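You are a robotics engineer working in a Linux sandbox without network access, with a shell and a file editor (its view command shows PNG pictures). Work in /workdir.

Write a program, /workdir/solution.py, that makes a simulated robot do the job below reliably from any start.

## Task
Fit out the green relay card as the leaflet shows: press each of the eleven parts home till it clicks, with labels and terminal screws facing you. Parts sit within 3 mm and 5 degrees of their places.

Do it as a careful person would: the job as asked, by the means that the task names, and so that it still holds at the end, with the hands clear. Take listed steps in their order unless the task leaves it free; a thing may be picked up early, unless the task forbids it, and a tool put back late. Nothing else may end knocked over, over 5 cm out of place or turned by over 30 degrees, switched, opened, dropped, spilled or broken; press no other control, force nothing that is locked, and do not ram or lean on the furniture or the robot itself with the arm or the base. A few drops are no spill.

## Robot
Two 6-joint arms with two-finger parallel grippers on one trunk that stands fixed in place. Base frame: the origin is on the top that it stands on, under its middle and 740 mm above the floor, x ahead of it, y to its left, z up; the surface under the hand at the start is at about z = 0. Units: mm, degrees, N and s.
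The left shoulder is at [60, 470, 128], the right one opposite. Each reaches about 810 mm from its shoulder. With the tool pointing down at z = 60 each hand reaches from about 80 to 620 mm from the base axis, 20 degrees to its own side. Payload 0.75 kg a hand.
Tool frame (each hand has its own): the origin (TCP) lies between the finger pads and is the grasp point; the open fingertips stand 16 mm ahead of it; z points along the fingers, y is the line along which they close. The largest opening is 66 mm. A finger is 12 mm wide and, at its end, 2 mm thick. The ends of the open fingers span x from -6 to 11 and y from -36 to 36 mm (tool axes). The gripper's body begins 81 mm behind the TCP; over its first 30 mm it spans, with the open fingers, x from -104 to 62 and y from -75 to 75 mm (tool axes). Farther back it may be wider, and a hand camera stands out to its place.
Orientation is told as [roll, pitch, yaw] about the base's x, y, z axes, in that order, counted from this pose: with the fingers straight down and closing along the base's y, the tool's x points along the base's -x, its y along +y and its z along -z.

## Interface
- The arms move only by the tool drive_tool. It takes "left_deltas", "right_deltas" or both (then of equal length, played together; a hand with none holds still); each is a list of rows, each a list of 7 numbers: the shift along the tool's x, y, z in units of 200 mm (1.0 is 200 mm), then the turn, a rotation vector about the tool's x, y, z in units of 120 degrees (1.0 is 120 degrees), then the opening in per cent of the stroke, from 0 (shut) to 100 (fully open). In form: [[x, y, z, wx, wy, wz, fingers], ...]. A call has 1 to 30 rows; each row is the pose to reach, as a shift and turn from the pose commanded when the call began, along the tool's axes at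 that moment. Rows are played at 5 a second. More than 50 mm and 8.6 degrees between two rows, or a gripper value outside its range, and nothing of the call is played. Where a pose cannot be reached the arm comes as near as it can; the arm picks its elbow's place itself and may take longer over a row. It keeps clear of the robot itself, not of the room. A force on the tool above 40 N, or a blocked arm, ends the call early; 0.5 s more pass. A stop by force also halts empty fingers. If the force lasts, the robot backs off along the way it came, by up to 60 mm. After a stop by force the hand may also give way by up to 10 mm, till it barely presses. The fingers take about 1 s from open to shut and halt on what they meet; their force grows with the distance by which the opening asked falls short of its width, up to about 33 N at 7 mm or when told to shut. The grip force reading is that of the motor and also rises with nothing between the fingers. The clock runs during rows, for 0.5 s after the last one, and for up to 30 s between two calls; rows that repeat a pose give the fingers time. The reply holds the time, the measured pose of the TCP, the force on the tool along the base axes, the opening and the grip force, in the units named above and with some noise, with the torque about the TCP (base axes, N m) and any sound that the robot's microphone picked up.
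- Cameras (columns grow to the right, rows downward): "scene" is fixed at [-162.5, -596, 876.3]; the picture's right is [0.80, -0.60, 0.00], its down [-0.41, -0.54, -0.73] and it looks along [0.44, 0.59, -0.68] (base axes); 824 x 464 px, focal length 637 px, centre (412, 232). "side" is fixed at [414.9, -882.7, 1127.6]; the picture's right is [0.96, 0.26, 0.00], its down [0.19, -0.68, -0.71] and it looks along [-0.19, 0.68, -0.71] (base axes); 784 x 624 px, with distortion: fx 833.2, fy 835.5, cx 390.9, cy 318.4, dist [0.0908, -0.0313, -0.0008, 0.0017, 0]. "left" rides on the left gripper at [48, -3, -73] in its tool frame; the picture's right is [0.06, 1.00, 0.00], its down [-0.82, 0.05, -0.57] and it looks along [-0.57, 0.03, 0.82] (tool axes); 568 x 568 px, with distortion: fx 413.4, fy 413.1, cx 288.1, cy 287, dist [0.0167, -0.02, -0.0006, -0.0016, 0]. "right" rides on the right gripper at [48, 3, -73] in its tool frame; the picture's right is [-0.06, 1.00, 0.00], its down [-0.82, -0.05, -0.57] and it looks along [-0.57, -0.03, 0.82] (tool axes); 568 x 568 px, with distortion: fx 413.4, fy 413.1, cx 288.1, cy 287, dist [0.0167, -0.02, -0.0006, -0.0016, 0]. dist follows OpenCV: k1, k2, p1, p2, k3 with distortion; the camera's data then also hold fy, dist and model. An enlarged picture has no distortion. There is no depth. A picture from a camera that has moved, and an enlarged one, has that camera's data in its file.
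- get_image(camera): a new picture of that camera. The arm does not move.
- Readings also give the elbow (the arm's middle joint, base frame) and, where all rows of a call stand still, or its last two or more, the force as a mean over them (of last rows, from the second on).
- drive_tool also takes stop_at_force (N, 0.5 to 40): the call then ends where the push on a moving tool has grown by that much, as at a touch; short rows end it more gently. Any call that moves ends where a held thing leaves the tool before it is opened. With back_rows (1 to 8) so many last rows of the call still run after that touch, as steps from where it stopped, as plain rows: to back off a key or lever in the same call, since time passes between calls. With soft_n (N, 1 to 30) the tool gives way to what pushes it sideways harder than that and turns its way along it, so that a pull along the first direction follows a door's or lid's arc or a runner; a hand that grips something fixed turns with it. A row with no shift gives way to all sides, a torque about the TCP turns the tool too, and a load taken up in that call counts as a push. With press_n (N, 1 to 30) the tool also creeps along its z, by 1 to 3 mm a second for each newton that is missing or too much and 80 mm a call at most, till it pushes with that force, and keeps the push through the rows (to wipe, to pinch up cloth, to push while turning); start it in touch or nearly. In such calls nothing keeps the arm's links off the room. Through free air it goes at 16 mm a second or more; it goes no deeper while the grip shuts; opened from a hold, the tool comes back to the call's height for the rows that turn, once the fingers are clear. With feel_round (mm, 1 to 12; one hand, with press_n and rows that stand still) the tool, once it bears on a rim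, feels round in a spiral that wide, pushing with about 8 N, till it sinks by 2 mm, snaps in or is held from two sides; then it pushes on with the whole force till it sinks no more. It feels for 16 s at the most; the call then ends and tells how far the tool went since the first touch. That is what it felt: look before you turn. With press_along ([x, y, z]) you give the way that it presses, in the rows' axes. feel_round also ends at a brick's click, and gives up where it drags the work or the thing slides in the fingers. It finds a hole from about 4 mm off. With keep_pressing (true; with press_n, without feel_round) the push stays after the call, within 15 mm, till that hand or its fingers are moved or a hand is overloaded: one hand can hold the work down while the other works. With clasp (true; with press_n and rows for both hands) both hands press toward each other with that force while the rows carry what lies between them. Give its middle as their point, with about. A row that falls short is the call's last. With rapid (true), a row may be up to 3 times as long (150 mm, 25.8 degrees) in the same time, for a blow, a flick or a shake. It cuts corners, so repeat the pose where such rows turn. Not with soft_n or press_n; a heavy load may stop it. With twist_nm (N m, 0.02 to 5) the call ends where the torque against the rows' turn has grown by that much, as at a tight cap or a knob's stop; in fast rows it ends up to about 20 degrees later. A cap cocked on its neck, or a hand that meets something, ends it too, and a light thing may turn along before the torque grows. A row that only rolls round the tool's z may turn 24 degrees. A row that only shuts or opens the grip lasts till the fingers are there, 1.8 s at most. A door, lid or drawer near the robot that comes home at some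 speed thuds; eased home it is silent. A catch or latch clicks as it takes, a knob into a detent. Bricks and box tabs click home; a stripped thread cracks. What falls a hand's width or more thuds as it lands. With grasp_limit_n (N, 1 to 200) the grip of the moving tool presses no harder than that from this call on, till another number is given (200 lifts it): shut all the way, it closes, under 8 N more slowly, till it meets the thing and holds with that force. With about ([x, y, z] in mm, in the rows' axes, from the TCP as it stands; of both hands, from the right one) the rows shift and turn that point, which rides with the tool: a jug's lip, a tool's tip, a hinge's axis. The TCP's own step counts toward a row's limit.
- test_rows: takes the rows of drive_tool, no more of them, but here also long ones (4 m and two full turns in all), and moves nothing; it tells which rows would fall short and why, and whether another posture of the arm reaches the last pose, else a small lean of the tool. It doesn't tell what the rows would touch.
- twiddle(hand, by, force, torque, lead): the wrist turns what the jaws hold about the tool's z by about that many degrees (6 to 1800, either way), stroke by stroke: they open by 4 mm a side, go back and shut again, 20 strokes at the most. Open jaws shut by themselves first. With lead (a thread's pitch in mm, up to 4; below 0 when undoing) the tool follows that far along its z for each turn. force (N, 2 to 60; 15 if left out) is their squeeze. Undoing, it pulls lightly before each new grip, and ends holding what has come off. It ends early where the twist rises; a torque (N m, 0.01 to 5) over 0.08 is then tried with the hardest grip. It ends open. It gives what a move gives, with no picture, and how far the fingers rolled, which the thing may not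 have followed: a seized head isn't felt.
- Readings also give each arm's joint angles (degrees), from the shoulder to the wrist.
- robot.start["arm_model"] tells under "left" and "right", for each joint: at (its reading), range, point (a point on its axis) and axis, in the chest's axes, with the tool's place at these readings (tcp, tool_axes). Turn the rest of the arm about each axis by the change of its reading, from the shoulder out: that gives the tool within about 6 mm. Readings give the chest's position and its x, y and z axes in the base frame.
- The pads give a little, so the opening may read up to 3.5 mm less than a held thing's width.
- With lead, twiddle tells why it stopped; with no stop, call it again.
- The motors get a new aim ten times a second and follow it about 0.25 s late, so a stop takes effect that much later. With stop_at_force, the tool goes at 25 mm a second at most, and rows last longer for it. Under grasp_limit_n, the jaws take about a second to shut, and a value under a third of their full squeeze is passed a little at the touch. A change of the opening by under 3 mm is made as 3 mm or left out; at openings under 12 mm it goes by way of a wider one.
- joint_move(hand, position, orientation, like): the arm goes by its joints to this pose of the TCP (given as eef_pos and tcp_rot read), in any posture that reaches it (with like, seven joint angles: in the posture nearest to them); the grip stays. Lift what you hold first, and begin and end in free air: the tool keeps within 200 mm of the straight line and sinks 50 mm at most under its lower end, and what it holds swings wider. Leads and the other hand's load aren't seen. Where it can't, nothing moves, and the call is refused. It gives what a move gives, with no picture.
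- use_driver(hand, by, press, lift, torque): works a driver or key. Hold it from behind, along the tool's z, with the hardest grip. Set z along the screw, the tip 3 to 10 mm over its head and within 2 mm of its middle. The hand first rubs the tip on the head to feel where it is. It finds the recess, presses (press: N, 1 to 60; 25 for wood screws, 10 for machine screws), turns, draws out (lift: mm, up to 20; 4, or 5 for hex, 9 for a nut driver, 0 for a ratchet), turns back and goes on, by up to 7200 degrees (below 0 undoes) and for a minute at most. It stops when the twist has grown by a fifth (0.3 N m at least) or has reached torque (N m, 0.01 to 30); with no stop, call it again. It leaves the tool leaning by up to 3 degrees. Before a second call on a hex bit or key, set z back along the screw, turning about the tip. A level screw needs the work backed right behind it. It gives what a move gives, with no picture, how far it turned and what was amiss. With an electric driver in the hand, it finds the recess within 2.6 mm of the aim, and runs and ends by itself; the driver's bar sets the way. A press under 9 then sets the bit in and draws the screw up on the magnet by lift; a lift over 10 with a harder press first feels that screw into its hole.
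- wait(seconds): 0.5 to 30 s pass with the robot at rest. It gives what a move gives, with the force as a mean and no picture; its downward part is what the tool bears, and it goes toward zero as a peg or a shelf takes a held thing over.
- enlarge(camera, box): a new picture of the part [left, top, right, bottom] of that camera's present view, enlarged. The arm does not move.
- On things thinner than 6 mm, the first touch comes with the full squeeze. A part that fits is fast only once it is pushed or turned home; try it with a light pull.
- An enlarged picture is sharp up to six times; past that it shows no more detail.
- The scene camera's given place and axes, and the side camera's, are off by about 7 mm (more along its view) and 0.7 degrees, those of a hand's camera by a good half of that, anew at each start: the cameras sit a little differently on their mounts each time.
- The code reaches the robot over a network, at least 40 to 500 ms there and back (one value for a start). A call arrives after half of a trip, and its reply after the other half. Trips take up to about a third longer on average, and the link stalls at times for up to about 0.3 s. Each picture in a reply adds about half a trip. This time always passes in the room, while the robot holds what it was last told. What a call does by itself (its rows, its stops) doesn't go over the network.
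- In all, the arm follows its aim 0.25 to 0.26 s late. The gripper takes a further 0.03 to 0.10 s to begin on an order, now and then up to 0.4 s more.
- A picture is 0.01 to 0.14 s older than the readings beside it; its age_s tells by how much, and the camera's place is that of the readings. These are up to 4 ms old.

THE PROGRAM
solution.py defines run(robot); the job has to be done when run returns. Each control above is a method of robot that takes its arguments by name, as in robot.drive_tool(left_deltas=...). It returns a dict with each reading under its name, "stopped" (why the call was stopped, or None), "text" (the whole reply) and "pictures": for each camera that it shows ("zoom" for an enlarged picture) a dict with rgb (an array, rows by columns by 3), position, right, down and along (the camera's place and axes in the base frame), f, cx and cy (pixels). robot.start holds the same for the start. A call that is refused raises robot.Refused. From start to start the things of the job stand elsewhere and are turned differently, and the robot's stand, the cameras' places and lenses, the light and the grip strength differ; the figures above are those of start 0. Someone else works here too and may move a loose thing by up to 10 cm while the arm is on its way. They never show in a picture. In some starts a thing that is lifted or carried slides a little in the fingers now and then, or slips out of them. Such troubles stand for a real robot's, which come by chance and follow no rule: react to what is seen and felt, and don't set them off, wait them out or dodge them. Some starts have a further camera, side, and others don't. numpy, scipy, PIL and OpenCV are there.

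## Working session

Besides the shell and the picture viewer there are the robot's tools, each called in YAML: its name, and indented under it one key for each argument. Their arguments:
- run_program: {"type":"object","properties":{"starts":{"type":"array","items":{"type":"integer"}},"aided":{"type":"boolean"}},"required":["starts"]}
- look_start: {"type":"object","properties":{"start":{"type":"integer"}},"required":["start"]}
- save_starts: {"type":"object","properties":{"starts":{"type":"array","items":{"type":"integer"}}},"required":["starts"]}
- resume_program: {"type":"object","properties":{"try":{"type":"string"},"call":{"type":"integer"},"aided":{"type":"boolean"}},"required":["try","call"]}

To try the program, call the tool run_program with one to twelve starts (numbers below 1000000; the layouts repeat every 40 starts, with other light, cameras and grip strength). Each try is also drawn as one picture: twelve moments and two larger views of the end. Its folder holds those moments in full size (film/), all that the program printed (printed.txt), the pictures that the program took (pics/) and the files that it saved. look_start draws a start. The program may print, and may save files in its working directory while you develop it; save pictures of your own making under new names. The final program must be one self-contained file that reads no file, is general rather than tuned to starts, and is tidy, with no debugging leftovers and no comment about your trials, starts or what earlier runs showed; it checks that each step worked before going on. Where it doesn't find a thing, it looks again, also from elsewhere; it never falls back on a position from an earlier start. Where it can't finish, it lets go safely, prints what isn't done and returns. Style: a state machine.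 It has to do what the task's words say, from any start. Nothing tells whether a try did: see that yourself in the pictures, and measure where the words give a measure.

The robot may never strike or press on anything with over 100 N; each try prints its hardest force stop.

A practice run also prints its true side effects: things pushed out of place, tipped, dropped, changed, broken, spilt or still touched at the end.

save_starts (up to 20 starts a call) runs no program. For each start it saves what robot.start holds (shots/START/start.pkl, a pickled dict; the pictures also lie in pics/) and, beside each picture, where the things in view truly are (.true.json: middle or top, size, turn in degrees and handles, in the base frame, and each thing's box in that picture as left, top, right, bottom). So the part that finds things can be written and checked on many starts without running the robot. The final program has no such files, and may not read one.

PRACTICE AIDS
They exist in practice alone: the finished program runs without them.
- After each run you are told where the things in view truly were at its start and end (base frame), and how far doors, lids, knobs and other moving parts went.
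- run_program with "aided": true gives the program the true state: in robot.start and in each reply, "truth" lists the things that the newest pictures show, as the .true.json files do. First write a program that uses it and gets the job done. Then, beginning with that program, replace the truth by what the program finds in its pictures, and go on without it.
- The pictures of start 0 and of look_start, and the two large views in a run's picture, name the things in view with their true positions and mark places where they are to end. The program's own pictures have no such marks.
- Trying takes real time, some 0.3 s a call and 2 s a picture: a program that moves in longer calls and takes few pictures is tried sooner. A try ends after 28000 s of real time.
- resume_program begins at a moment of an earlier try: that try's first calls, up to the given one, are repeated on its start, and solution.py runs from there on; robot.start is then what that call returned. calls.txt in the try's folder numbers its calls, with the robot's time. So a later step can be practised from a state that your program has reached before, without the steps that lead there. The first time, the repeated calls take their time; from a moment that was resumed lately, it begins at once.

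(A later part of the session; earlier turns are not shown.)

View /workdir/v/a.png

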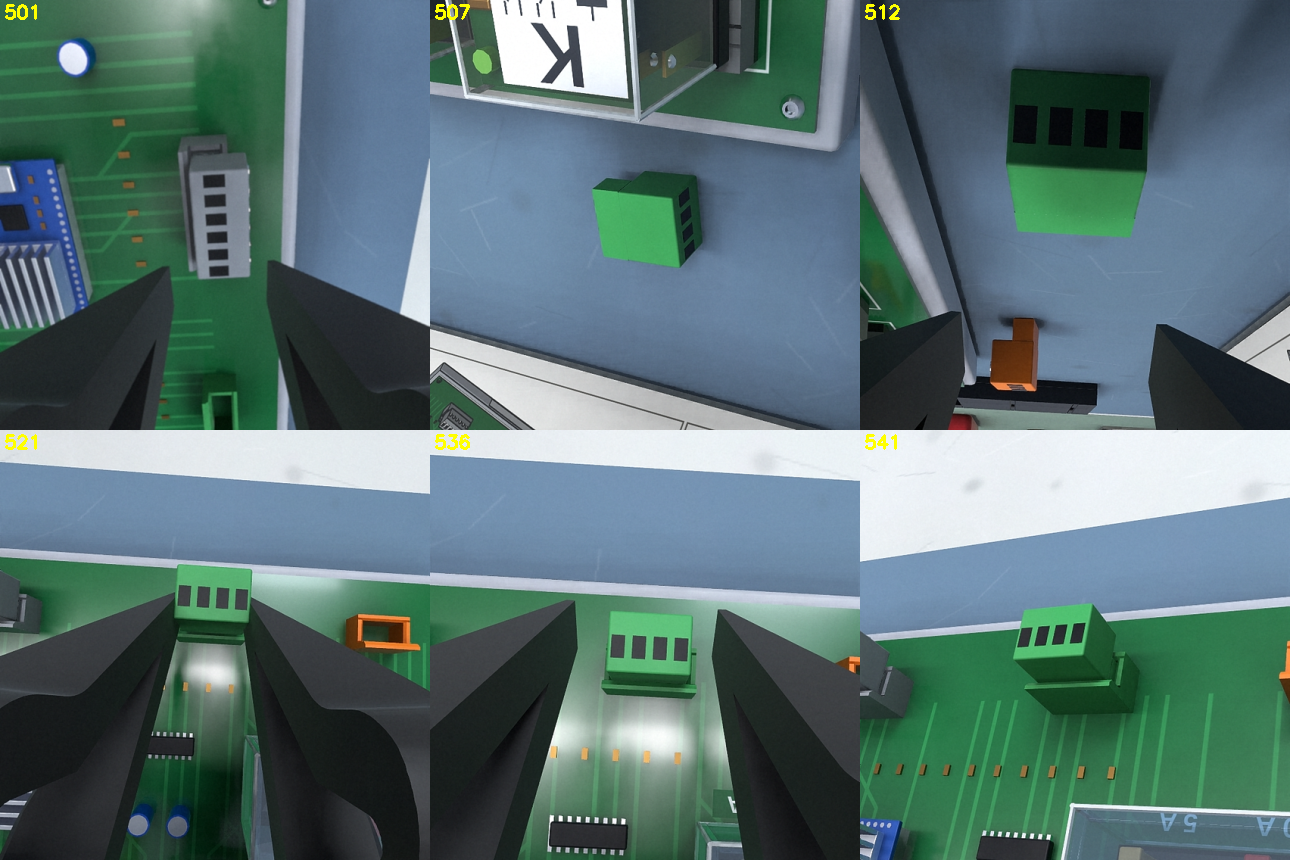

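run_program:
  starts: [480,483,484,492,495,504,507,516]

```text
start 480: the program ran to its end; ended at 905 s after 495 calls; force stops 0; side effects: none; picture: runs/054_start480/film.png
truly, at the start (base frame, mm): plug-in relay middle [412.0, 376.0, 21.0], turned -79.0 degrees; plug-in relay middle [170.0, 252.0, 21.0], turned 99.0 degrees; plug-in relay middle [200.0, 390.0, 21.0], turned -32.0 degrees; timer module middle [345.0, 341.0, 24.0], turned 84.0 degrees; processor module middle [376.0, 270.0, 11.0], turned 11.0 degrees; orange terminal block middle [366.0, -32.0, 12.0], turned -176.0 degrees; green terminal block middle [141.0, -98.0, 8.0], turned -123.0 degrees; grey terminal block middle [242.0, -202.0, 12.0], turned -157.0 degrees; red fuse middle [122.0, -1.0, 3.0], turned 149.0 degrees; beige fuse middle [167.0, -162.0, 3.0], turned -67.0 degrees; fuse cover middle [377.0, 117.0, 16.0], turned 30.0 degrees; clogged element middle [390.0, -440.0, 18.0], turned 90.0 degrees; leaflet middle [541.0, -560.0, 133.0], turned -90.0 degrees; scrap tray middle [280.0, -365.0, 15.0], turned -90.0 degrees; parts holder middle [310.0, -135.0, 7.0], turned -90.0 degrees; leaflet middle [543.0, 51.0, 133.0], turned -90.0 degrees
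truly, at the end (base frame, mm): plug-in relay middle [310.0, 157.0, 41.0], turned -90.0 degrees; plug-in relay middle [310.0, 99.0, 41.0], turned -90.0 degrees; plug-in relay middle [310.0, -17.0, 41.0], turned -90.0 degrees; timer module middle [310.0, 41.0, 44.0], turned -90.0 degrees; processor module middle [252.0, 15.0, 27.0], turned -90.0 degrees; orange terminal block middle [189.0, 155.0, 31.0], turned -90.0 degrees; green terminal block middle [189.0, 90.0, 31.0], turned -90.0 degrees; grey terminal block middle [189.0, 5.0, 31.0], turned -90.0 degrees; red fuse middle [252.0, 145.0, 31.0], turned -91.0 degrees; beige fuse middle [252.0, 119.0, 31.0], turned 90.0 degrees; fuse cover middle [252.0, 132.0, 32.0], turned 90.0 degrees; clogged element middle [390.0, -440.0, 18.0], turned 90.0 degrees; scrap tray middle [280.0, -365.0, 15.0], turned -90.0 degrees; leaflet middle [541.0, -560.0, 133.0], turned -90.0 degrees; parts holder middle [310.0, -135.0, 7.0], turned -90.0 degrees
grey terminal block: it no longer lies as it did
grey terminal block: it is not where it was thought to be
All eleven parts are home.

start 483: the program ran to its end; ended at 920 s after 529 calls; force stops 0; side effects: none; picture: runs/054_start483/film.png
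truly, at the start (base frame, mm): plug-in relay middle [214.0, 320.0, 21.0], turned 154.0 degrees; plug-in relay middle [96.0, 327.0, 21.0], turned -57.0 degrees; plug-in relay middle [324.0, 365.0, 21.0], turned 114.0 degrees; timer module middle [390.0, 27.0, 24.0], turned -128.0 degrees; processor module middle [374.0, 441.0, 11.0], turned -170.0 degrees; orange terminal block middle [432.0, -195.0, 12.0], turned -7.0 degrees; green terminal block middle [118.0, -218.0, 8.0], turned -64.0 degrees; grey terminal block middle [532.0, -207.0, 12.0], turned 90.0 degrees; red fuse middle [318.0, -235.0, 3.0], turned 107.0 degrees; beige fuse middle [319.0, -96.0, 3.0], turned 150.0 degrees; fuse cover middle [392.0, -296.0, 16.0], turned -116.0 degrees; parts holder middle [274.0, -140.0, 7.0], turned -86.0 degrees; leaflet middle [552.0, 62.0, 133.0], turned -90.0 degrees; scrap tray middle [280.0, -365.0, 15.0], turned -90.0 degrees; clogged element middle [390.0, -440.0, 18.0], turned 90.0 degrees
truly, at the end (base frame, mm): plug-in relay middle [310.0, 99.0, 41.0], turned -90.0 degrees; plug-in relay middle [310.0, -17.0, 41.0], turned -90.0 degrees; plug-in relay middle [310.0, 157.0, 41.0], turned -90.0 degrees; timer module middle [310.0, 41.0, 44.0], turned -90.0 degrees; processor module middle [252.0, 15.0, 27.0], turned -90.0 degrees; orange terminal block middle [189.0, 155.0, 31.0], turned -90.0 degrees; green terminal block middle [189.0, 90.0, 31.0], turned -90.0 degrees; grey terminal block middle [189.0, 5.0, 31.0], turned -90.0 degrees; red fuse middle [252.0, 145.0, 31.0], turned 90.0 degrees; beige fuse middle [252.0, 119.0, 31.0], turned 90.0 degrees; fuse cover middle [252.0, 132.0, 32.0], turned -90.0 degrees; clogged element middle [390.0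, -440.0, 18.0], turned 90.0 degrees; scrap tray middle [280.0, -365.0, 15.0], turned -90.0 degrees; leaflet middle [541.0, -560.0, 133.0], turned -90.0 degrees; parts holder middle [274.0, -140.0, 7.0], turned -86.0 degrees
All eleven parts are home.

start 484: the program ran to its end; ended at 950 s after 485 calls; force stops 0; side effects: none; picture: runs/054_start484/film.png
truly, at the start (base frame, mm): plug-in relay middle [135.0, 112.0, 21.0], turned 176.0 degrees; plug-in relay middle [199.0, 282.0, 21.0], turned -74.0 degrees; plug-in relay middle [384.0, 388.0, 21.0], turned -166.0 degrees; timer module middle [399.0, 332.0, 24.0], turned -153.0 degrees; processor module middle [464.0, 105.0, 11.0], turned -88.0 degrees; orange terminal block middle [415.0, 1.0, 12.0], turned 112.0 degrees; green terminal block middle [224.0, -166.0, 8.0], turned -21.0 degrees; grey terminal block middle [74.0, -61.0, 12.0], turned 70.0 degrees; red fuse middle [410.0, 154.0, 3.0], turned 11.0 degrees; beige fuse middle [342.0, -187.0, 3.0], turned 129.0 degrees; fuse cover middle [412.0, -216.0, 16.0], turned -158.0 degrees; parts holder middle [360.0, -85.0, 7.0], turned -90.0 degrees; leaflet middle [591.0, 120.0, 133.0], turned -90.0 degrees; scrap tray middle [330.0, -315.0, 15.0], turned -90.0 degrees; clogged element middle [440.0, -390.0, 18.0], turned 90.0 degrees
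truly, at the end (base frame, mm): plug-in relay middle [360.0, 33.0, 41.0], turned -90.0 degrees; plug-in relay middle [360.0, 149.0, 41.0], turned -90.0 degrees; plug-in relay middle [360.0, 207.0, 41.0], turned -90.0 degrees; timer module middle [360.0, 91.0, 44.0], turned -90.0 degrees; processor module middle [302.0, 65.0, 27.0], turned -90.0 degrees; orange terminal block middle [239.0, 205.0, 31.0], turned -90.0 degrees; green terminal block middle [239.0, 140.0, 31.0], turned -90.0 degrees; grey terminal block middle [239.0, 55.0, 31.0], turned -90.0 degrees; red fuse middle [302.0, 195.0, 31.0], turned -90.0 degrees; beige fuse middle [302.0, 169.0, 31.0], turned -91.0 degrees; fuse cover middle [302.0, 182.0, 32.0], turned 90.0 degrees; clogged element middle [440.0, -390.0, 18.0], turned 90.0 degrees; scrap tray middle [330.0, -315.0, 15.0], turned -90.0 degrees; leaflet middle [591.0, -510.0, 133.0], turned -90.0 degrees
red fuse: it no longer lies as it did
red fuse: it is not where it was thought to be
All eleven parts are home.

start 492: the program ran to its end; ended at 1163 s after 611 calls; force stops 0; side effects: none; picture: runs/054_start492/film.png
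truly, at the start (base frame, mm): plug-in relay middle [282.0, 276.0, 21.0], turned -123.0 degrees; plug-in relay middle [120.0, 316.0, 21.0], turned -31.0 degrees; plug-in relay middle [167.0, 193.0, 21.0], turned -155.0 degrees; timer module middle [355.0, 284.0, 24.0], turned 129.0 degrees; processor module middle [367.0, 511.0, 11.0], turned 67.0 degrees; orange terminal block middle [155.0, -54.0, 12.0], turned -98.0 degrees; green terminal block middle [198.0, -85.0, 8.0], turned 18.0 degrees; grey terminal block middle [107.0, -59.0, 12.0], turned 67.0 degrees; red fuse middle [179.0, 42.0, 3.0], turned -11.0 degrees; beige fuse middle [367.0, -27.0, 3.0], turned 139.0 degrees; fuse cover middle [125.0, 73.0, 16.0], turned -61.0 degrees; clogged element middle [440.0, -390.0, 18.0], turned 90.0 degrees; leaflet middle [591.0, -510.0, 133.0], turned -90.0 degrees; scrap tray middle [330.0, -315.0, 15.0], turned -90.0 degrees; leaflet middle [540.0, 213.0, 133.0], turned -86.0 degrees; parts holder middle [360.0, -85.0, 7.0], turned -90.0 degrees
truly, at the end (base frame, mm): plug-in relay middle [360.0, 207.0, 41.0], turned -90.0 degrees; plug-in relay middle [360.0, 33.0, 41.0], turned -90.0 degrees; plug-in relay middle [360.0, 149.0, 41.0], turned -90.0 degrees; timer module middle [360.0, 91.0, 44.0], turned -90.0 degrees; processor module middle [302.0, 65.0, 27.0], turned -90.0 degrees; orange terminal block middle [239.0, 205.0, 31.0], turned -90.0 degrees; green terminal block middle [239.0, 140.0, 31.0], turned -90.0 degrees; grey terminal block middle [239.0, 55.0, 31.0], turned -90.0 degrees; red fuse middle [302.0, 195.0, 32.0], turned -90.0 degrees; beige fuse middle [302.0, 169.0, 31.0], turned 90.0 degrees; fuse cover middle [302.0, 182.0,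 32.0], turned -90.0 degrees; clogged element middle [440.0, -390.0, 18.0], turned 90.0 degrees; scrap tray middle [330.0, -315.0, 15.0], turned -90.0 degrees; leaflet middle [591.0, -510.0, 133.0], turned -90.0 degrees; leaflet middle [540.0, 213.0, 133.0], turned -86.0 degrees
relay: the hand was stopped on its way: stopped in row 9 (left hand): the held thing left the tool; the commanded pose is now the measured one
All eleven parts are home.

start 495: the program ran to its end; ended at 814 s after 514 calls; force stops 0; side effects: none; picture: runs/054_start495/film.png
truly, at the start (base frame, mm): plug-in relay middle [376.0, 300.0, 21.0], turned 121.0 degrees; plug-in relay middle [86.0, 348.0, 21.0], turned 75.0 degrees; plug-in relay middle [372.0, 96.0, 21.0], turned 32.0 degrees; timer module middle [128.0, 138.0, 24.0], turned -89.0 degrees; processor module middle [384.0, 180.0, 11.0], turned 134.0 degrees; orange terminal block middle [121.0, -123.0, 12.0], turned -109.0 degrees; green terminal block middle [413.0, 56.0, 8.0], turned 137.0 degrees; grey terminal block middle [328.0, -216.0, 12.0], turned -157.0 degrees; red fuse middle [216.0, -194.0, 3.0], turned -161.0 degrees; beige fuse middle [434.0, -212.0, 3.0], turned 130.0 degrees; fuse cover middle [419.0, -293.0, 16.0], turned -138.0 degrees; clogged element middle [390.0, -440.0, 18.0], turned 90.0 degrees; leaflet middle [541.0, -560.0, 133.0], turned -90.0 degrees; scrap tray middle [280.0, -365.0, 15.0], turned -90.0 degrees; leaflet middle [541.0, 70.0, 133.0], turned -90.0 degrees; parts holder middle [310.0, -135.0, 7.0], turned -90.0 degrees
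truly, at the end (base frame, mm): plug-in relay middle [310.0, 157.0, 41.0], turned -90.0 degrees; plug-in relay middle [310.0, -17.0, 41.0], turned -90.0 degrees; plug-in relay middle [310.0, 99.0, 41.0], turned -90.0 degrees; timer module middle [310.0, 41.0, 44.0], turned -90.0 degrees; processor module middle [252.0, 15.0, 27.0], turned -90.0 degrees; orange terminal block middle [189.0, 155.0, 31.0], turned -90.0 degrees; green terminal block middle [189.0, 90.0, 31.0], turned -90.0 degrees; grey terminal block middle [189.0, 5.0, 31.0], turned -90.0 degrees; red fuse middle [252.0, 145.0, 31.0], turned 90.0 degrees; beige fuse middle [252.0, 119.0, 31.0], turned 90.0 degrees; fuse cover middle [252.0, 132.0, 32.0], turned -90.0 degrees; clogged element middle [390.0, -440.0, 18.0], turned 90.0 degrees; scrap tray middle [280.0, -365.0, 15.0], turned -90.0 degrees; leaflet middle [541.0, -560.0, 133.0], turned -90.0 degrees; parts holder middle [310.0, -135.0, 7.0], turned -90.0 degrees
orange terminal block: the fingers did not get down beside it
All eleven parts are home.

start 504: the program ran to its end; ended at 873 s after 500 calls; force stops 0; side effects: none; picture: runs/054_start504/film.png
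truly, at the start (base frame, mm): plug-in relay middle [142.0, 159.0, 21.0], turned 84.0 degrees; plug-in relay middle [444.0, 332.0, 21.0], turned 169.0 degrees; plug-in relay middle [380.0, 74.0, 21.0], turned 16.0 degrees; timer module middle [271.0, 398.0, 24.0], turned -124.0 degrees; processor module middle [295.0, 277.0, 11.0], turned 144.0 degrees; orange terminal block middle [330.0, -202.0, 12.0], turned 82.0 degrees; green terminal block middle [228.0, -167.0, 8.0], turned -178.0 degrees; grey terminal block middle [389.0, 218.0, 12.0], turned 148.0 degrees; red fuse middle [301.0, -65.0, 3.0], turned -17.0 degrees; beige fuse middle [110.0, 110.0, 3.0], turned 179.0 degrees; fuse cover middle [264.0, -197.0, 16.0], turned 8.0 degrees; parts holder middle [277.0, -106.0, 7.0], turned -76.0 degrees; leaflet middle [541.0, 70.0, 133.0], turned -90.0 degrees; scrap tray middle [280.0, -365.0, 15.0], turned -90.0 degrees
truly, at the end (base frame, mm): plug-in relay middle [310.0, -17.0, 41.0], turned -90.0 degrees; plug-in relay middle [310.0, 157.0, 41.0], turned -90.0 degrees; plug-in relay middle [310.0, 99.0, 41.0], turned -90.0 degrees; timer module middle [310.0, 41.0, 44.0], turned -90.0 degrees; processor module middle [252.0, 15.0, 27.0], turned -90.0 degrees; orange terminal block middle [189.0, 155.0, 31.0], turned -90.0 degrees; green terminal block middle [189.0, 90.0, 31.0], turned -90.0 degrees; grey terminal block middle [189.0, 5.0, 31.0], turned -90.0 degrees; red fuse middle [252.0, 145.0, 31.0], turned -90.0 degrees; beige fuse middle [252.0, 119.0, 31.0], turned -90.0 degrees; fuse cover middle [252.0, 132.0, 32.0], turned 90.0 degrees; clogged element middle [390.0, -440.0, 18.0], turned 90.0 degrees; scrap tray middle [280.0, -365.0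, 15.0], turned -90.0 degrees; leaflet middle [541.0, -560.0, 133.0], turned -90.0 degrees; parts holder middle [266.0, -119.0, 7.0], turned -76.0 degrees
red fuse: the fingers have no room to take it
red fuse: the fingers have no room to take it
All eleven parts are home.

start 507: the program ran to its end; ended at 962 s after 552 calls; force stops 0; side effects: none; picture: runs/054_start507/film.png
truly, at the start (base frame, mm): plug-in relay middle [143.0, 168.0, 21.0], turned 107.0 degrees; plug-in relay middle [155.0, 315.0, 21.0], turned -165.0 degrees; plug-in relay middle [330.0, 236.0, 21.0], turned 41.0 degrees; timer module middle [80.0, 195.0, 24.0], turned 105.0 degrees; processor module middle [252.0, 345.0, 11.0], turned 36.0 degrees; orange terminal block middle [185.0, -71.0, 12.0], turned 153.0 degrees; green terminal block middle [142.0, -122.0, 8.0], turned 64.0 degrees; grey terminal block middle [90.0, 13.0, 12.0], turned -64.0 degrees; red fuse middle [360.0, -5.0, 3.0], turned 111.0 degrees; beige fuse middle [525.0, -143.0, 3.0], turned -77.0 degrees; fuse cover middle [370.0, -234.0, 16.0], turned 148.0 degrees; parts holder middle [310.0, -135.0, 7.0], turned -90.0 degrees; leaflet middle [536.0, 109.0, 133.0], turned -87.0 degrees; scrap tray middle [280.0, -365.0, 15.0], turned -90.0 degrees; clogged element middle [390.0, -440.0, 18.0], turned 90.0 degrees
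truly, at the end (base frame, mm): plug-in relay middle [310.0, -17.0, 41.0], turned -90.0 degrees; plug-in relay middle [310.0, 99.0, 41.0], turned -90.0 degrees; plug-in relay middle [310.0, 157.0, 41.0], turned -90.0 degrees; timer module middle [310.0, 41.0, 44.0], turned -90.0 degrees; processor module middle [252.0, 15.0, 27.0], turned -90.0 degrees; orange terminal block middle [189.0, 155.0, 31.0], turned -90.0 degrees; green terminal block middle [189.0, 90.0, 31.0], turned -90.0 degrees; grey terminal block middle [189.0, 5.0, 31.0], turned -90.0 degrees; red fuse middle [252.0, 145.0, 31.0], turned -90.0 degrees; beige fuse middle [252.0, 119.0, 31.0], turned 90.0 degrees; fuse cover middle [252.0, 132.0, 32.0], turned -90.0 degrees; clogged element middle [390.0, -440.0, 18.0], turned 90.0 degrees; scrap tray middle [280.0, -365.0, 15.0], turned -90.0 degrees; leaflet middle [541.0, -560.0, 133.0], turned -90.0 degrees; parts holder middle [310.0, -135.0, 7.0], turned -90.0 degrees
All eleven parts are home.

start 516: the program ran to its end; ended at 909 s after 576 calls; force stops 0; side effects: none; picture: runs/054_start516/film.png
truly, at the start (base frame, mm): plug-in relay middle [368.0, 169.0, 21.0], turned -167.0 degrees; plug-in relay middle [106.0, 228.0, 21.0], turned -119.0 degrees; plug-in relay middle [137.0, 326.0, 21.0], turned -9.0 degrees; timer module middle [247.0, 261.0, 24.0], turned -34.0 degrees; processor module middle [240.0, 345.0, 11.0], turned -126.0 degrees; orange terminal block middle [188.0, -70.0, 12.0], turned 86.0 degrees; green terminal block middle [340.0, -252.0, 8.0], turned 106.0 degrees; grey terminal block middle [391.0, 7.0, 12.0], turned -57.0 degrees; red fuse middle [398.0, 107.0, 3.0], turned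 174.0 degrees; beige fuse middle [443.0, -156.0, 3.0], turned 61.0 degrees; fuse cover middle [141.0, -195.0, 16.0], turned -33.0 degrees; parts holder middle [310.0, -135.0, 7.0], turned -90.0 degrees; leaflet middle [531.0, 168.0, 133.0], turned -91.0 degrees; scrap tray middle [280.0, -365.0, 15.0], turned -90.0 degrees
truly, at the end (base frame, mm): plug-in relay middle [310.0, 157.0, 41.0], turned -90.0 degrees; plug-in relay middle [310.0, -17.0, 41.0], turned -90.0 degrees; plug-in relay middle [310.0, 99.0, 41.0], turned -90.0 degrees; timer module middle [310.0, 41.0, 44.0], turned -90.0 degrees; processor module middle [252.0, 15.0, 27.0], turned -90.0 degrees; orange terminal block middle [189.0, 155.0, 31.0], turned -90.0 degrees; green terminal block middle [189.0, 90.0, 31.0], turned -90.0 degrees; grey terminal block middle [189.0, 5.0, 31.0], turned -90.0 degrees; red fuse middle [252.0, 145.0, 32.0], turned -90.0 degrees; beige fuse middle [252.0, 119.0, 31.0], turned 90.0 degrees; fuse cover middle [252.0, 132.0, 32.0], turned 90.0 degrees; clogged element middle [390.0, -440.0, 18.0], turned 90.0 degrees; scrap tray middle [280.0, -365.0, 15.0], turned -90.0 degrees; leaflet middle [541.0, -560.0, 133.0], turned -90.0 degrees; parts holder middle [310.0, -135.0, 7.0], turned -90.0 degrees; leaflet middle [531.0, 168.0, 133.0], turned -91.0 degrees
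red fuse: it has slid too far in the fingers
All eleven parts are home.
```

```bash
cd /workdir; sed -n 1,40p solution.py; grep -n "#" solution.py | grep -v -- "-----" | cut -c1-150; grep -n -i -E "trial|start [0-9]|earlier run|debug|truth|pickle|TODO|tuned" solution.py
```

```text
"""Fits out the relay card: finds each part, carries it to its socket and presses it home.

Lengths are in mm, forces in N and angles in radians unless a name says otherwise.
A pose is a 4 x 4 matrix.  The card's frame has x to the robot's right, y away from it
and z up; a seated part has the same axes, with its origin under its middle.
"""
import itertools
from contextlib import suppress
from dataclasses import dataclass, field
from enum import Enum, auto
from functools import lru_cache, partial

import cv2
import numpy as np
from scipy.spatial import ConvexHull
from scipy.spatial.transform import Rotation

cv2.setNumThreads(1)

DEG = np.pi / 180
EX, EY, EZ = np.eye(3)


# ---------------------------------------------------------------- geometry

def rot(vector):
    return cv2.Rodrigues(np.asarray(vector, float))[0]


def rotvec(matrix):
    return Rotation.from_matrix(matrix).as_rotvec()


def pose(axes=None, origin=(0, 0, 0)):
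    result = np.eye(4)
    if axes is not None:
        result[:3, :3] = axes
    result[:3, 3] = origin
    return result

401:    colour: str        # the colour by which it stands out, if any
402:    seats: list        # where its origin lies when it is home
403:    travel: float      # how far it goes from meeting its socket till it is home
404:    force: float       # about how hard it has to be pressed
405:    crown: tuple       # the point of its top that lies over its pins
408:    lead: tuple = (0, 0, 0)   # how far beside its socket it comes down, to keep off a wall
409:    stage: tuple = (0, 0, 0)  # how far beside its socket it shows well in the fingers
410:    mouth: float = 3.0        # how far it has sunk once it is surely in
411:    covers: tuple = ()        # the kinds that it shuts in
449:KINDS = [  # in the leaflet's order
478:FINGER_SECTIONS = np.array([  # z, the two ends along x, the inner and the outer face
481:HAND_BOXES = (  # the ends along x, the half width and the ends along z
990:FINGER_GIVE = 0.036  # by how many mm a newton the fingers stand wider than is read
991:STIFFNESS = np.array([43, 265, 227, 78, 37, 10.4]) * 1000  # of the joints, in N mm a radian
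1262:POLE = np.array([(0, 0, 90), (-140, 0, 600)])  # the ends of the robot's trunk
1263:POLE_ROOM = 84.0  # between its axis and that of a forearm
1646:            alone = ways[0][0] - 0.12, ways[0][1]  # glare may spoil the other views
1833:    # Till it is seen what stands at the back of the table, the hands keep out of all of it.
1908:                other.frame = None  # the missing part may have been taken for this one
1974:            useless.append(view)  # glare may hide it from this side
1995:    grasp: np.ndarray   # the tool's pose in the part's frame
2507:        self.setbacks = Trouble, robot.Refused, ValueError, cv2.error  # the last two: a picture made no sense
2508:        self.waiting = 2 * self.bench.parts  # what is given up gets a second turn at the end
```

View /workdir/runs/054_start492/film.png

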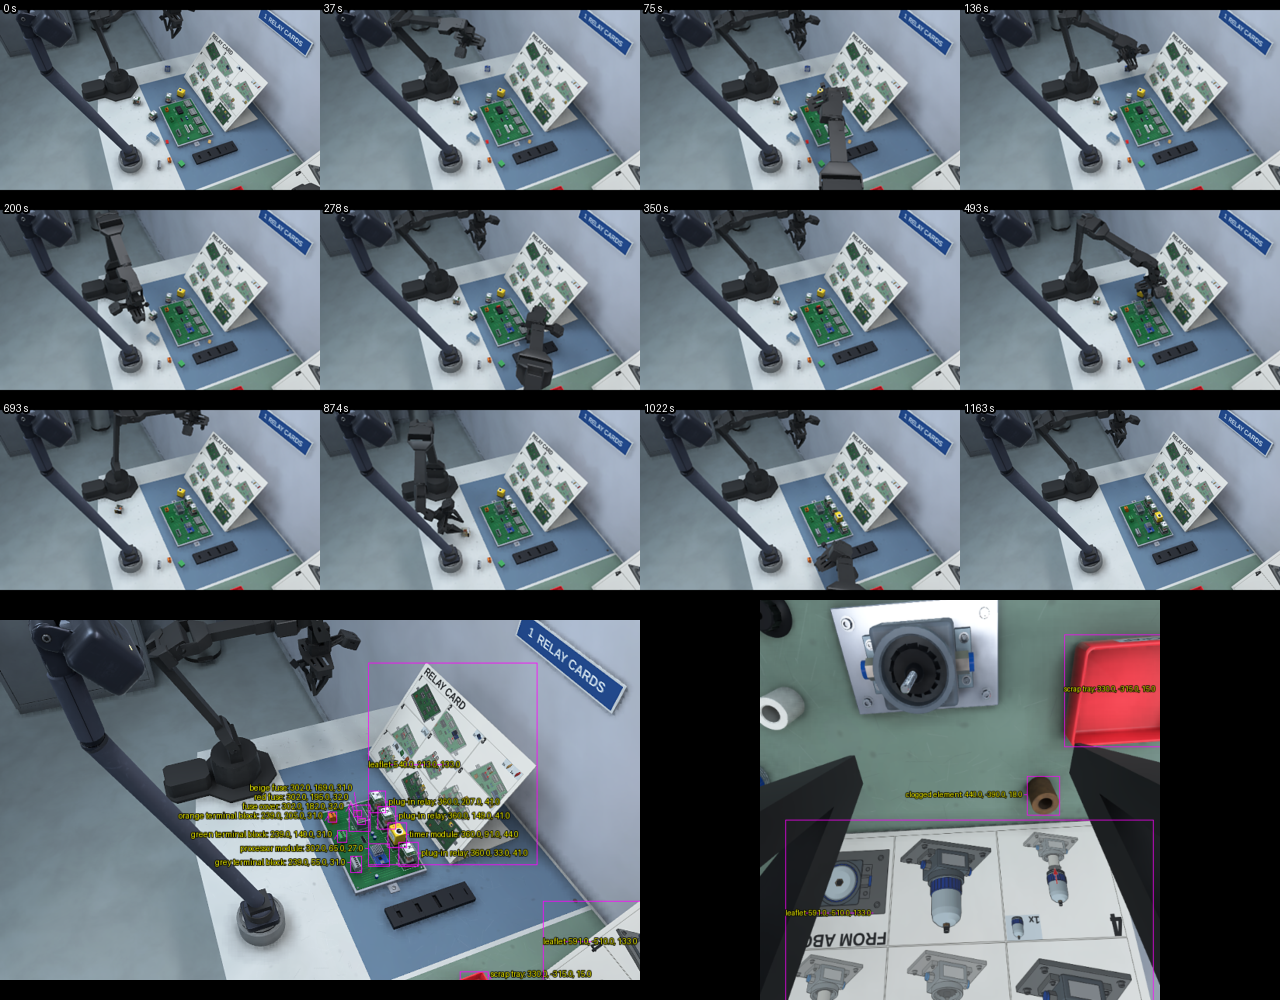

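run_program:
  starts: [482,485,487,488,490,491,493,494]

```text
start 482: the program ran to its end; ended at 887 s after 559 calls; force stops 1, the hardest at 40 N; side effects: none; picture: runs/055_start482/film.png
truly, at the start (base frame, mm): plug-in relay middle [178.0, 347.0, 21.0], turned 97.0 degrees; plug-in relay middle [293.0, 402.0, 21.0], turned -2.0 degrees; plug-in relay middle [403.0, 330.0, 21.0], turned -60.0 degrees; timer module middle [209.0, 435.0, 24.0], turned 101.0 degrees; processor module middle [308.0, 307.0, 11.0], turned 7.0 degrees; orange terminal block middle [382.0, -172.0, 12.0], turned 96.0 degrees; green terminal block middle [425.0, 28.0, 8.0], turned 157.0 degrees; grey terminal block middle [457.0, 245.0, 12.0], turned 44.0 degrees; red fuse middle [128.0, -50.0, 3.0], turned 113.0 degrees; beige fuse middle [445.0, 92.0, 3.0], turned -148.0 degrees; fuse cover middle [120.0, 82.0, 16.0], turned 21.0 degrees; clogged element middle [440.0, -390.0, 18.0], turned 90.0 degrees; leaflet middle [591.0, -510.0, 133.0], turned -90.0 degrees; scrap tray middle [330.0, -315.0, 15.0], turned -90.0 degrees; parts holder middle [360.0, -85.0, 7.0], turned -90.0 degrees
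truly, at the end (base frame, mm): plug-in relay middle [360.0, 33.0, 41.0], turned -90.0 degrees; plug-in relay middle [360.0, 207.0, 41.0], turned -90.0 degrees; plug-in relay middle [360.0, 149.0, 41.0], turned -90.0 degrees; timer module middle [360.0, 91.0, 44.0], turned -90.0 degrees; processor module middle [302.0, 65.0, 27.0], turned -90.0 degrees; orange terminal block middle [239.0, 205.0, 31.0], turned -90.0 degrees; green terminal block middle [239.0, 140.0, 31.0], turned -90.0 degrees; grey terminal block middle [239.0, 55.0, 31.0], turned -90.0 degrees; red fuse middle [302.0, 195.0, 31.0], turned -90.0 degrees; beige fuse middle [302.0, 169.0, 31.0], turned -90.0 degrees; fuse cover middle [302.0, 182.0, 32.0], turned -90.0 degrees; clogged element middle [440.0, -390.0, 18.0], turned 90.0 degrees; scrap tray middle [330.0, -315.0, 15.0], turned -90.0 degrees; leaflet middle [591.0, -510.0, 133.0], turned -90.0 degrees; parts holder middle [360.0, -85.0, 7.0], turned -90.0 degrees
relay: the hand was stopped on its way: stopped in row 7 (left hand): the held thing left the tool; the commanded pose is now the measured one
green terminal block: the hand was stopped on its way: stopped in row 7 (left hand): the held thing left the tool; the commanded pose is now the measured one
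All eleven parts are home.

start 485: the program ran to its end; ended at 843 s after 476 calls; force stops 0; side effects: none; picture: runs/055_start485/film.png
truly, at the start (base frame, mm): plug-in relay middle [414.0, 351.0, 21.0], turned -105.0 degrees; plug-in relay middle [166.0, 268.0, 21.0], turned -31.0 degrees; plug-in relay middle [421.0, 221.0, 21.0], turned 63.0 degrees; timer module middle [334.0, 343.0, 24.0], turned 27.0 degrees; processor module middle [194.0, 459.0, 11.0], turned 148.0 degrees; orange terminal block middle [135.0, 98.0, 12.0], turned -87.0 degrees; green terminal block middle [471.0, -110.0, 8.0], turned 174.0 degrees; grey terminal block middle [104.0, 47.0, 12.0], turned -95.0 degrees; red fuse middle [200.0, 66.0, 3.0], turned -142.0 degrees; beige fuse middle [479.0, -218.0, 3.0], turned 38.0 degrees; fuse cover middle [365.0, -163.0, 16.0], turned 109.0 degrees; parts holder middle [360.0, -85.0, 7.0], turned -90.0 degrees; leaflet middle [581.0, 153.0, 133.0], turned -90.0 degrees; scrap tray middle [330.0, -315.0, 15.0], turned -90.0 degrees; clogged element middle [440.0, -390.0, 18.0], turned 90.0 degrees
truly, at the end (base frame, mm): plug-in relay middle [360.0, 149.0, 41.0], turned -90.0 degrees; plug-in relay middle [360.0, 33.0, 41.0], turned -90.0 degrees; plug-in relay middle [360.0, 207.0, 41.0], turned -90.0 degrees; timer module middle [360.0, 91.0, 44.0], turned -90.0 degrees; processor module middle [302.0, 65.0, 27.0], turned -90.0 degrees; orange terminal block middle [239.0, 205.0, 31.0], turned -90.0 degrees; green terminal block middle [239.0, 140.0, 31.0], turned -89.0 degrees; grey terminal block middle [239.0, 55.0, 31.0], turned -90.0 degrees; red fuse middle [302.0, 195.0, 31.0], turned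 90.0 degrees; beige fuse middle [302.0, 169.0, 31.0], turned 90.0 degrees; fuse cover middle [302.0, 182.0, 32.0], turned 90.0 degrees; clogged element middle [440.0, -390.0, 18.0], turned 90.0 degrees; scrap tray middle [330.0, -315.0, 15.0], turned -90.0 degrees; leaflet middle [591.0, -510.0, 133.0], turned -90.0 degrees; leaflet middle [581.0, 153.0, 133.0], turned -90.0 degrees
processor module: it no longer lies as it did
processor module: it is not where it was thought to be
All eleven parts are home.

start 487: the program ran to its end; ended at 887 s after 486 calls; force stops 0; side effects: none; picture: runs/055_start487/film.png
truly, at the start (base frame, mm): plug-in relay middle [350.0, 297.0, 21.0], turned 140.0 degrees; plug-in relay middle [340.0, 372.0, 21.0], turned -109.0 degrees; plug-in relay middle [113.0, 184.0, 21.0], turned 46.0 degrees; timer module middle [376.0, 202.0, 24.0], turned 123.0 degrees; processor module middle [157.0, 319.0, 11.0], turned -60.0 degrees; orange terminal block middle [367.0, -285.0, 12.0], turned -39.0 degrees; green terminal block middle [95.0, 48.0, 8.0], turned 158.0 degrees; grey terminal block middle [373.0, 19.0, 12.0], turned 168.0 degrees; red fuse middle [141.0, -16.0, 3.0], turned 164.0 degrees; beige fuse middle [380.0, 87.0, 3.0], turned 115.0 degrees; fuse cover middle [134.0, -147.0, 16.0], turned 124.0 degrees; clogged element middle [390.0, -440.0, 18.0], turned 90.0 degrees; leaflet middle [541.0, -560.0, 133.0], turned -90.0 degrees; scrap tray middle [280.0, -365.0, 15.0], turned -90.0 degrees; leaflet middle [548.0, 109.0, 133.0], turned -89.0 degrees; parts holder middle [310.0, -135.0, 7.0], turned -90.0 degrees
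truly, at the end (base frame, mm): plug-in relay middle [310.0, -17.0, 41.0], turned -90.0 degrees; plug-in relay middle [310.0, 157.0, 41.0], turned -90.0 degrees; plug-in relay middle [310.0, 99.0, 41.0], turned -90.0 degrees; timer module middle [310.0, 41.0, 44.0], turned -90.0 degrees; processor module middle [252.0, 15.0, 27.0], turned -90.0 degrees; orange terminal block middle [189.0, 155.0, 31.0], turned -90.0 degrees; green terminal block middle [189.0, 90.0, 31.0], turned -90.0 degrees; grey terminal block middle [189.0, 5.0, 31.0], turned -90.0 degrees; red fuse middle [252.0, 145.0, 31.0], turned -90.0 degrees; beige fuse middle [252.0, 119.0, 31.0], turned -90.0 degrees; fuse cover middle [252.0, 132.0, 32.0], turned 90.0 degrees; clogged element middle [390.0, -440.0, 18.0], turned 90.0 degrees; scrap tray middle [280.0, -365.0, 15.0], turned -90.0 degrees; leaflet middle [541.0, -560.0, 133.0], turned -90.0 degrees; parts holder middle [310.0, -135.0, 7.0], turned -90.0 degrees
All eleven parts are home.

start 488: the program ran to its end; ended at 769 s after 438 calls; force stops 0; side effects: none; picture: runs/055_start488/film.png
truly, at the start (base frame, mm): plug-in relay middle [244.0, 485.0, 21.0], turned 52.0 degrees; plug-in relay middle [343.0, 304.0, 21.0], turned 123.0 degrees; plug-in relay middle [203.0, 335.0, 21.0], turned 142.0 degrees; timer module middle [339.0, 371.0, 24.0], turned 164.0 degrees; processor module middle [340.0, 468.0, 11.0], turned 54.0 degrees; orange terminal block middle [126.0, -88.0, 12.0], turned -180.0 degrees; green terminal block middle [407.0, 85.0, 14.0], turned -164.0 degrees; grey terminal block middle [436.0, 230.0, 12.0], turned -21.0 degrees; red fuse middle [246.0, -21.0, 3.0], turned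 -103.0 degrees; beige fuse middle [445.0, 29.0, 3.0], turned -102.0 degrees; fuse cover middle [174.0, -37.0, 16.0], turned 108.0 degrees; clogged element middle [440.0, -390.0, 18.0], turned 90.0 degrees; leaflet middle [591.0, -510.0, 133.0], turned -90.0 degrees; scrap tray middle [330.0, -315.0, 15.0], turned -90.0 degrees; parts holder middle [360.0, -85.0, 7.0], turned -90.0 degrees
truly, at the end (base frame, mm): plug-in relay middle [360.0, 33.0, 41.0], turned -90.0 degrees; plug-in relay middle [360.0, 207.0, 41.0], turned -90.0 degrees; plug-in relay middle [360.0, 149.0, 41.0], turned -90.0 degrees; timer module middle [360.0, 91.0, 44.0], turned -90.0 degrees; processor module middle [302.0, 65.0, 27.0], turned -90.0 degrees; orange terminal block middle [239.0, 205.0, 31.0], turned -90.0 degrees; green terminal block middle [239.0, 140.0, 31.0], turned -90.0 degrees; grey terminal block middle [239.0, 55.0, 31.0], turned -90.0 degrees; red fuse middle [302.0, 195.0, 31.0], turned 90.0 degrees; beige fuse middle [302.0, 169.0, 31.0], turned 90.0 degrees; fuse cover middle [302.0, 182.0, 32.0], turned 90.0 degrees; clogged element middle [440.0, -390.0, 18.0], turned 90.0 degrees; scrap tray middle [330.0, -315.0, 15.0], turned -90.0 degrees; leaflet middle [591.0, -510.0, 133.0], turned -90.0 degrees
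All eleven parts are home.

start 490: the program ran to its end; ended at 820 s after 477 calls; force stops 0; side effects: none; picture: runs/055_start490/film.png
truly, at the start (base frame, mm): plug-in relay middle [119.0, 253.0, 21.0], turned 53.0 degrees; plug-in relay middle [236.0, 429.0, 21.0], turned 105.0 degrees; plug-in relay middle [412.0, 247.0, 21.0], turned 85.0 degrees; timer module middle [312.0, 342.0, 24.0], turned 128.0 degrees; processor module middle [430.0, 369.0, 11.0], turned -64.0 degrees; orange terminal block middle [112.0, -45.0, 12.0], turned 8.0 degrees; green terminal block middle [375.0, -192.0, 8.0], turned -99.0 degrees; grey terminal block middle [193.0, -78.0, 12.0], turned 156.0 degrees; red fuse middle [314.0, -178.0, 3.0], turned 179.0 degrees; beige fuse middle [258.0, -36.0, 3.0], turned 56.0 degrees; fuse cover middle [133.0, 39.0, 16.0], turned 72.0 degrees; parts holder middle [360.0, -85.0, 7.0], turned -90.0 degrees; leaflet middle [592.0, 156.0, 133.0], turned -88.0 degrees; scrap tray middle [330.0, -315.0, 15.0], turned -90.0 degrees
truly, at the end (base frame, mm): plug-in relay middle [360.0, 33.0, 41.0], turned -90.0 degrees; plug-in relay middle [360.0, 149.0, 41.0], turned -90.0 degrees; plug-in relay middle [360.0, 207.0, 41.0], turned -90.0 degrees; timer module middle [360.0, 91.0, 44.0], turned -90.0 degrees; processor module middle [302.0, 65.0, 27.0], turned -90.0 degrees; orange terminal block middle [239.0, 205.0, 31.0], turned -90.0 degrees; green terminal block middle [239.0, 140.0, 31.0], turned -90.0 degrees; grey terminal block middle [239.0, 55.0, 31.0], turned -90.0 degrees; red fuse middle [302.0, 195.0, 31.0], turned 90.0 degrees; beige fuse middle [302.0, 169.0, 31.0], turned 90.0 degrees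; fuse cover middle [302.0, 182.0, 32.0], turned 90.0 degrees; scrap tray middle [330.0, -315.0, 15.0], turned -90.0 degrees; clogged element middle [440.0, -390.0, 18.0], turned 90.0 degrees; leaflet middle [591.0, -510.0, 133.0], turned -90.0 degrees
All eleven parts are home.

start 491: the program ran to its end; ended at 791 s after 513 calls; force stops 0; side effects: none; picture: runs/055_start491/film.png
truly, at the start (base frame, mm): plug-in relay middle [227.0, 275.0, 21.0], turned -117.0 degrees; plug-in relay middle [272.0, 383.0, 21.0], turned 146.0 degrees; plug-in relay middle [399.0, 237.0, 21.0], turned 13.0 degrees; timer module middle [118.0, 276.0, 24.0], turned -77.0 degrees; processor module middle [436.0, 395.0, 11.0], turned -23.0 degrees; orange terminal block middle [106.0, -74.0, 12.0], turned 23.0 degrees; green terminal block middle [220.0, -289.0, 8.0], turned 80.0 degrees; grey terminal block middle [337.0, -215.0, 12.0], turned 13.0 degrees; red fuse middle [346.0, 229.0, 3.0], turned 141.0 degrees; beige fuse middle [375.0, 179.0, 3.0], turned 98.0 degrees; fuse cover middle [139.0, -230.0, 16.0], turned 118.0 degrees; parts holder middle [310.0, -135.0, 7.0], turned -90.0 degrees; leaflet middle [541.0, 70.0, 133.0], turned -90.0 degrees; scrap tray middle [280.0, -365.0, 15.0], turned -90.0 degrees
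truly, at the end (base frame, mm): plug-in relay middle [310.0, 157.0, 41.0], turned -90.0 degrees; plug-in relay middle [310.0, 99.0, 41.0], turned -90.0 degrees; plug-in relay middle [310.0, -17.0, 41.0], turned -90.0 degrees; timer module middle [310.0, 41.0, 44.0], turned -90.0 degrees; processor module middle [252.0, 15.0, 27.0], turned -90.0 degrees; orange terminal block middle [189.0, 155.0, 31.0], turned -90.0 degrees; green terminal block middle [189.0, 90.0, 31.0], turned -90.0 degrees; grey terminal block middle [189.0, 5.0, 31.0], turned -90.0 degrees; red fuse middle [252.0, 145.0, 31.0], turned 90.0 degrees; beige fuse middle [252.0, 119.0, 31.0], turned 90.0 degrees; fuse cover middle [252.0, 132.0, 32.0], turned -90.0 degrees; clogged element middle [390.0, -440.0, 18.0], turned 90.0 degrees; scrap tray middle [280.0, -365.0, 15.0], turned -90.0 degrees; leaflet middle [541.0, -560.0, 133.0], turned -90.0 degrees; parts holder middle [310.0, -135.0, 7.0], turned -90.0 degrees
fuse cover: the hand was stopped on its way: stopped in row 5 (right hand): the held thing left the tool; the commanded pose is now the measured one
fuse cover: it is not where it was thought to be
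All eleven parts are home.

start 493: the program ran to its end; ended at 695 s after 442 calls; force stops 0; side effects: none; picture: runs/055_start493/film.png
truly, at the start (base frame, mm): plug-in relay middle [300.0, 398.0, 21.0], turned -14.0 degrees; plug-in relay middle [53.0, 206.0, 21.0], turned 63.0 degrees; plug-in relay middle [141.0, 146.0, 21.0], turned 33.0 degrees; timer module middle [303.0, 237.0, 24.0], turned -179.0 degrees; processor module middle [380.0, 250.0, 11.0], turned 83.0 degrees; orange terminal block middle [387.0, -161.0, 17.0], turned 171.0 degrees; green terminal block middle [494.0, -231.0, 12.0], turned -100.0 degrees; grey terminal block middle [124.0, -41.0, 12.0], turned 128.0 degrees; red fuse middle [305.0, -224.0, 3.0], turned -77.0 degrees; beige fuse middle [328.0, -100.0, 3.0], turned 137.0 degrees; fuse cover middle [125.0, -149.0, 16.0], turned -128.0 degrees; parts holder middle [310.0, -135.0, 7.0], turned -90.0 degrees; leaflet middle [541.0, 68.0, 133.0], turned -92.0 degrees; scrap tray middle [280.0, -365.0, 15.0], turned -90.0 degrees; clogged element middle [390.0, -440.0, 18.0], turned 90.0 degrees
truly, at the end (base frame, mm): plug-in relay middle [310.0, 157.0, 41.0], turned -90.0 degrees; plug-in relay middle [310.0, -17.0, 41.0], turned -90.0 degrees; plug-in relay middle [310.0, 99.0, 41.0], turned -90.0 degrees; timer module middle [310.0, 41.0, 44.0], turned -90.0 degrees; processor module middle [252.0, 15.0, 27.0], turned -90.0 degrees; orange terminal block middle [189.0, 155.0, 31.0], turned -90.0 degrees; green terminal block middle [189.0, 90.0, 31.0], turned -90.0 degrees; grey terminal block middle [189.0, 5.0, 31.0], turned -90.0 degrees; red fuse middle [252.0, 145.0, 31.0], turned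 90.0 degrees; beige fuse middle [252.0, 119.0, 31.0], turned 90.0 degrees; fuse cover middle [252.0, 132.0, 32.0], turned 90.0 degrees; clogged element middle [390.0, -440.0, 18.0], turned 90.0 degrees; scrap tray middle [280.0, -365.0, 15.0], turned -90.0 degrees; leaflet middle [541.0, -560.0, 133.0], turned -90.0 degrees; parts holder middle [310.0, -135.0, 7.0], turned -90.0 degrees
All eleven parts are home.

start 494: the program ran to its end; ended at 549 s after 260 calls; force stops 0; side effects: none; picture: runs/055_start494/film.png
truly, at the start (base frame, mm): plug-in relay middle [398.0, 81.0, 21.0], turned -149.0 degrees; plug-in relay middle [341.0, 345.0, 21.0], turned 80.0 degrees; plug-in relay middle [402.0, 278.0, 21.0], turned -74.0 degrees; timer module middle [210.0, 272.0, 24.0], turned -141.0 degrees; processor module middle [221.0, 446.0, 11.0], turned -13.0 degrees; orange terminal block middle [409.0, 157.0, 12.0], turned -119.0 degrees; green terminal block middle [455.0, -139.0, 8.0], turned -37.0 degrees; grey terminal block middle [144.0, -154.0, 12.0], turned -109.0 degrees; red fuse middle [308.0, 289.0, 3.0], turned -66.0 degrees; beige fuse middle [117.0, -72.0, 3.0], turned -44.0 degrees; fuse cover middle [110.0, 30.0, 16.0], turned 137.0 degrees; leaflet middle [541.0, -510.0, 133.0], turned -90.0 degrees; clogged element middle [390.0, -390.0, 18.0], turned 90.0 degrees; scrap tray middle [280.0, -315.0, 15.0], turned -90.0 degrees; parts holder middle [310.0, -85.0, 7.0], turned -90.0 degrees; leaflet middle [548.0, 163.0, 133.0], turned -91.0 degrees
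truly, at the end (base frame, mm): plug-in relay middle [398.0, 81.0, 21.0], turned -149.0 degrees; plug-in relay middle [341.0, 345.0, 21.0], turned 80.0 degrees; plug-in relay middle [402.0, 278.0, 21.0], turned -74.0 degrees; timer module middle [210.0, 272.0, 24.0], turned -141.0 degrees; processor module middle [252.0, 65.0, 27.0], turned -90.0 degrees; orange terminal block middle [409.0, 157.0, 12.0], turned -119.0 degrees; green terminal block middle [455.0, -139.0, 8.0], turned -37.0 degrees; grey terminal block middle [144.0, -154.0, 12.0], turned -109.0 degrees; red fuse middle [252.0, 195.0, 31.0], turned -90.0 degrees; beige fuse middle [246.0, 172.0, 31.0], turned -79.0 degrees; fuse cover middle [110.0, 30.0, 16.0], turned 137.0 degrees; clogged element middle [390.0, -390.0, 18.0], turned 90.0 degrees; scrap tray middle [280.0, -315.0, 15.0], turned -90.0 degrees; leaflet middle [541.0, -510.0, 133.0], turned -90.0 degrees; leaflet middle [548.0, 163.0, 133.0], turned -91.0 degrees; parts holder middle [310.0, -85.0, 7.0], turned -90.0 degrees
beige fuse: it does not go into its socket
  r = _umath_linalg.det(a, signature=signature)
beige fuse: SVD did not converge
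beige fuse: SVD did not converge
beige fuse: SVD did not converge
beige fuse: SVD did not converge
beige fuse: SVD did not converge
beige fuse: SVD did not converge
beige fuse: SVD did not converge
beige fuse: SVD did not converge
beige fuse: SVD did not converge
beige fuse: SVD did not converge
beige fuse: SVD did not converge
beige fuse: SVD did not converge
beige fuse: SVD did not converge
Not fitted: beige fuse, fuse cover, relay, relay, relay, timer module, grey terminal block, green terminal block, orange terminal block
```

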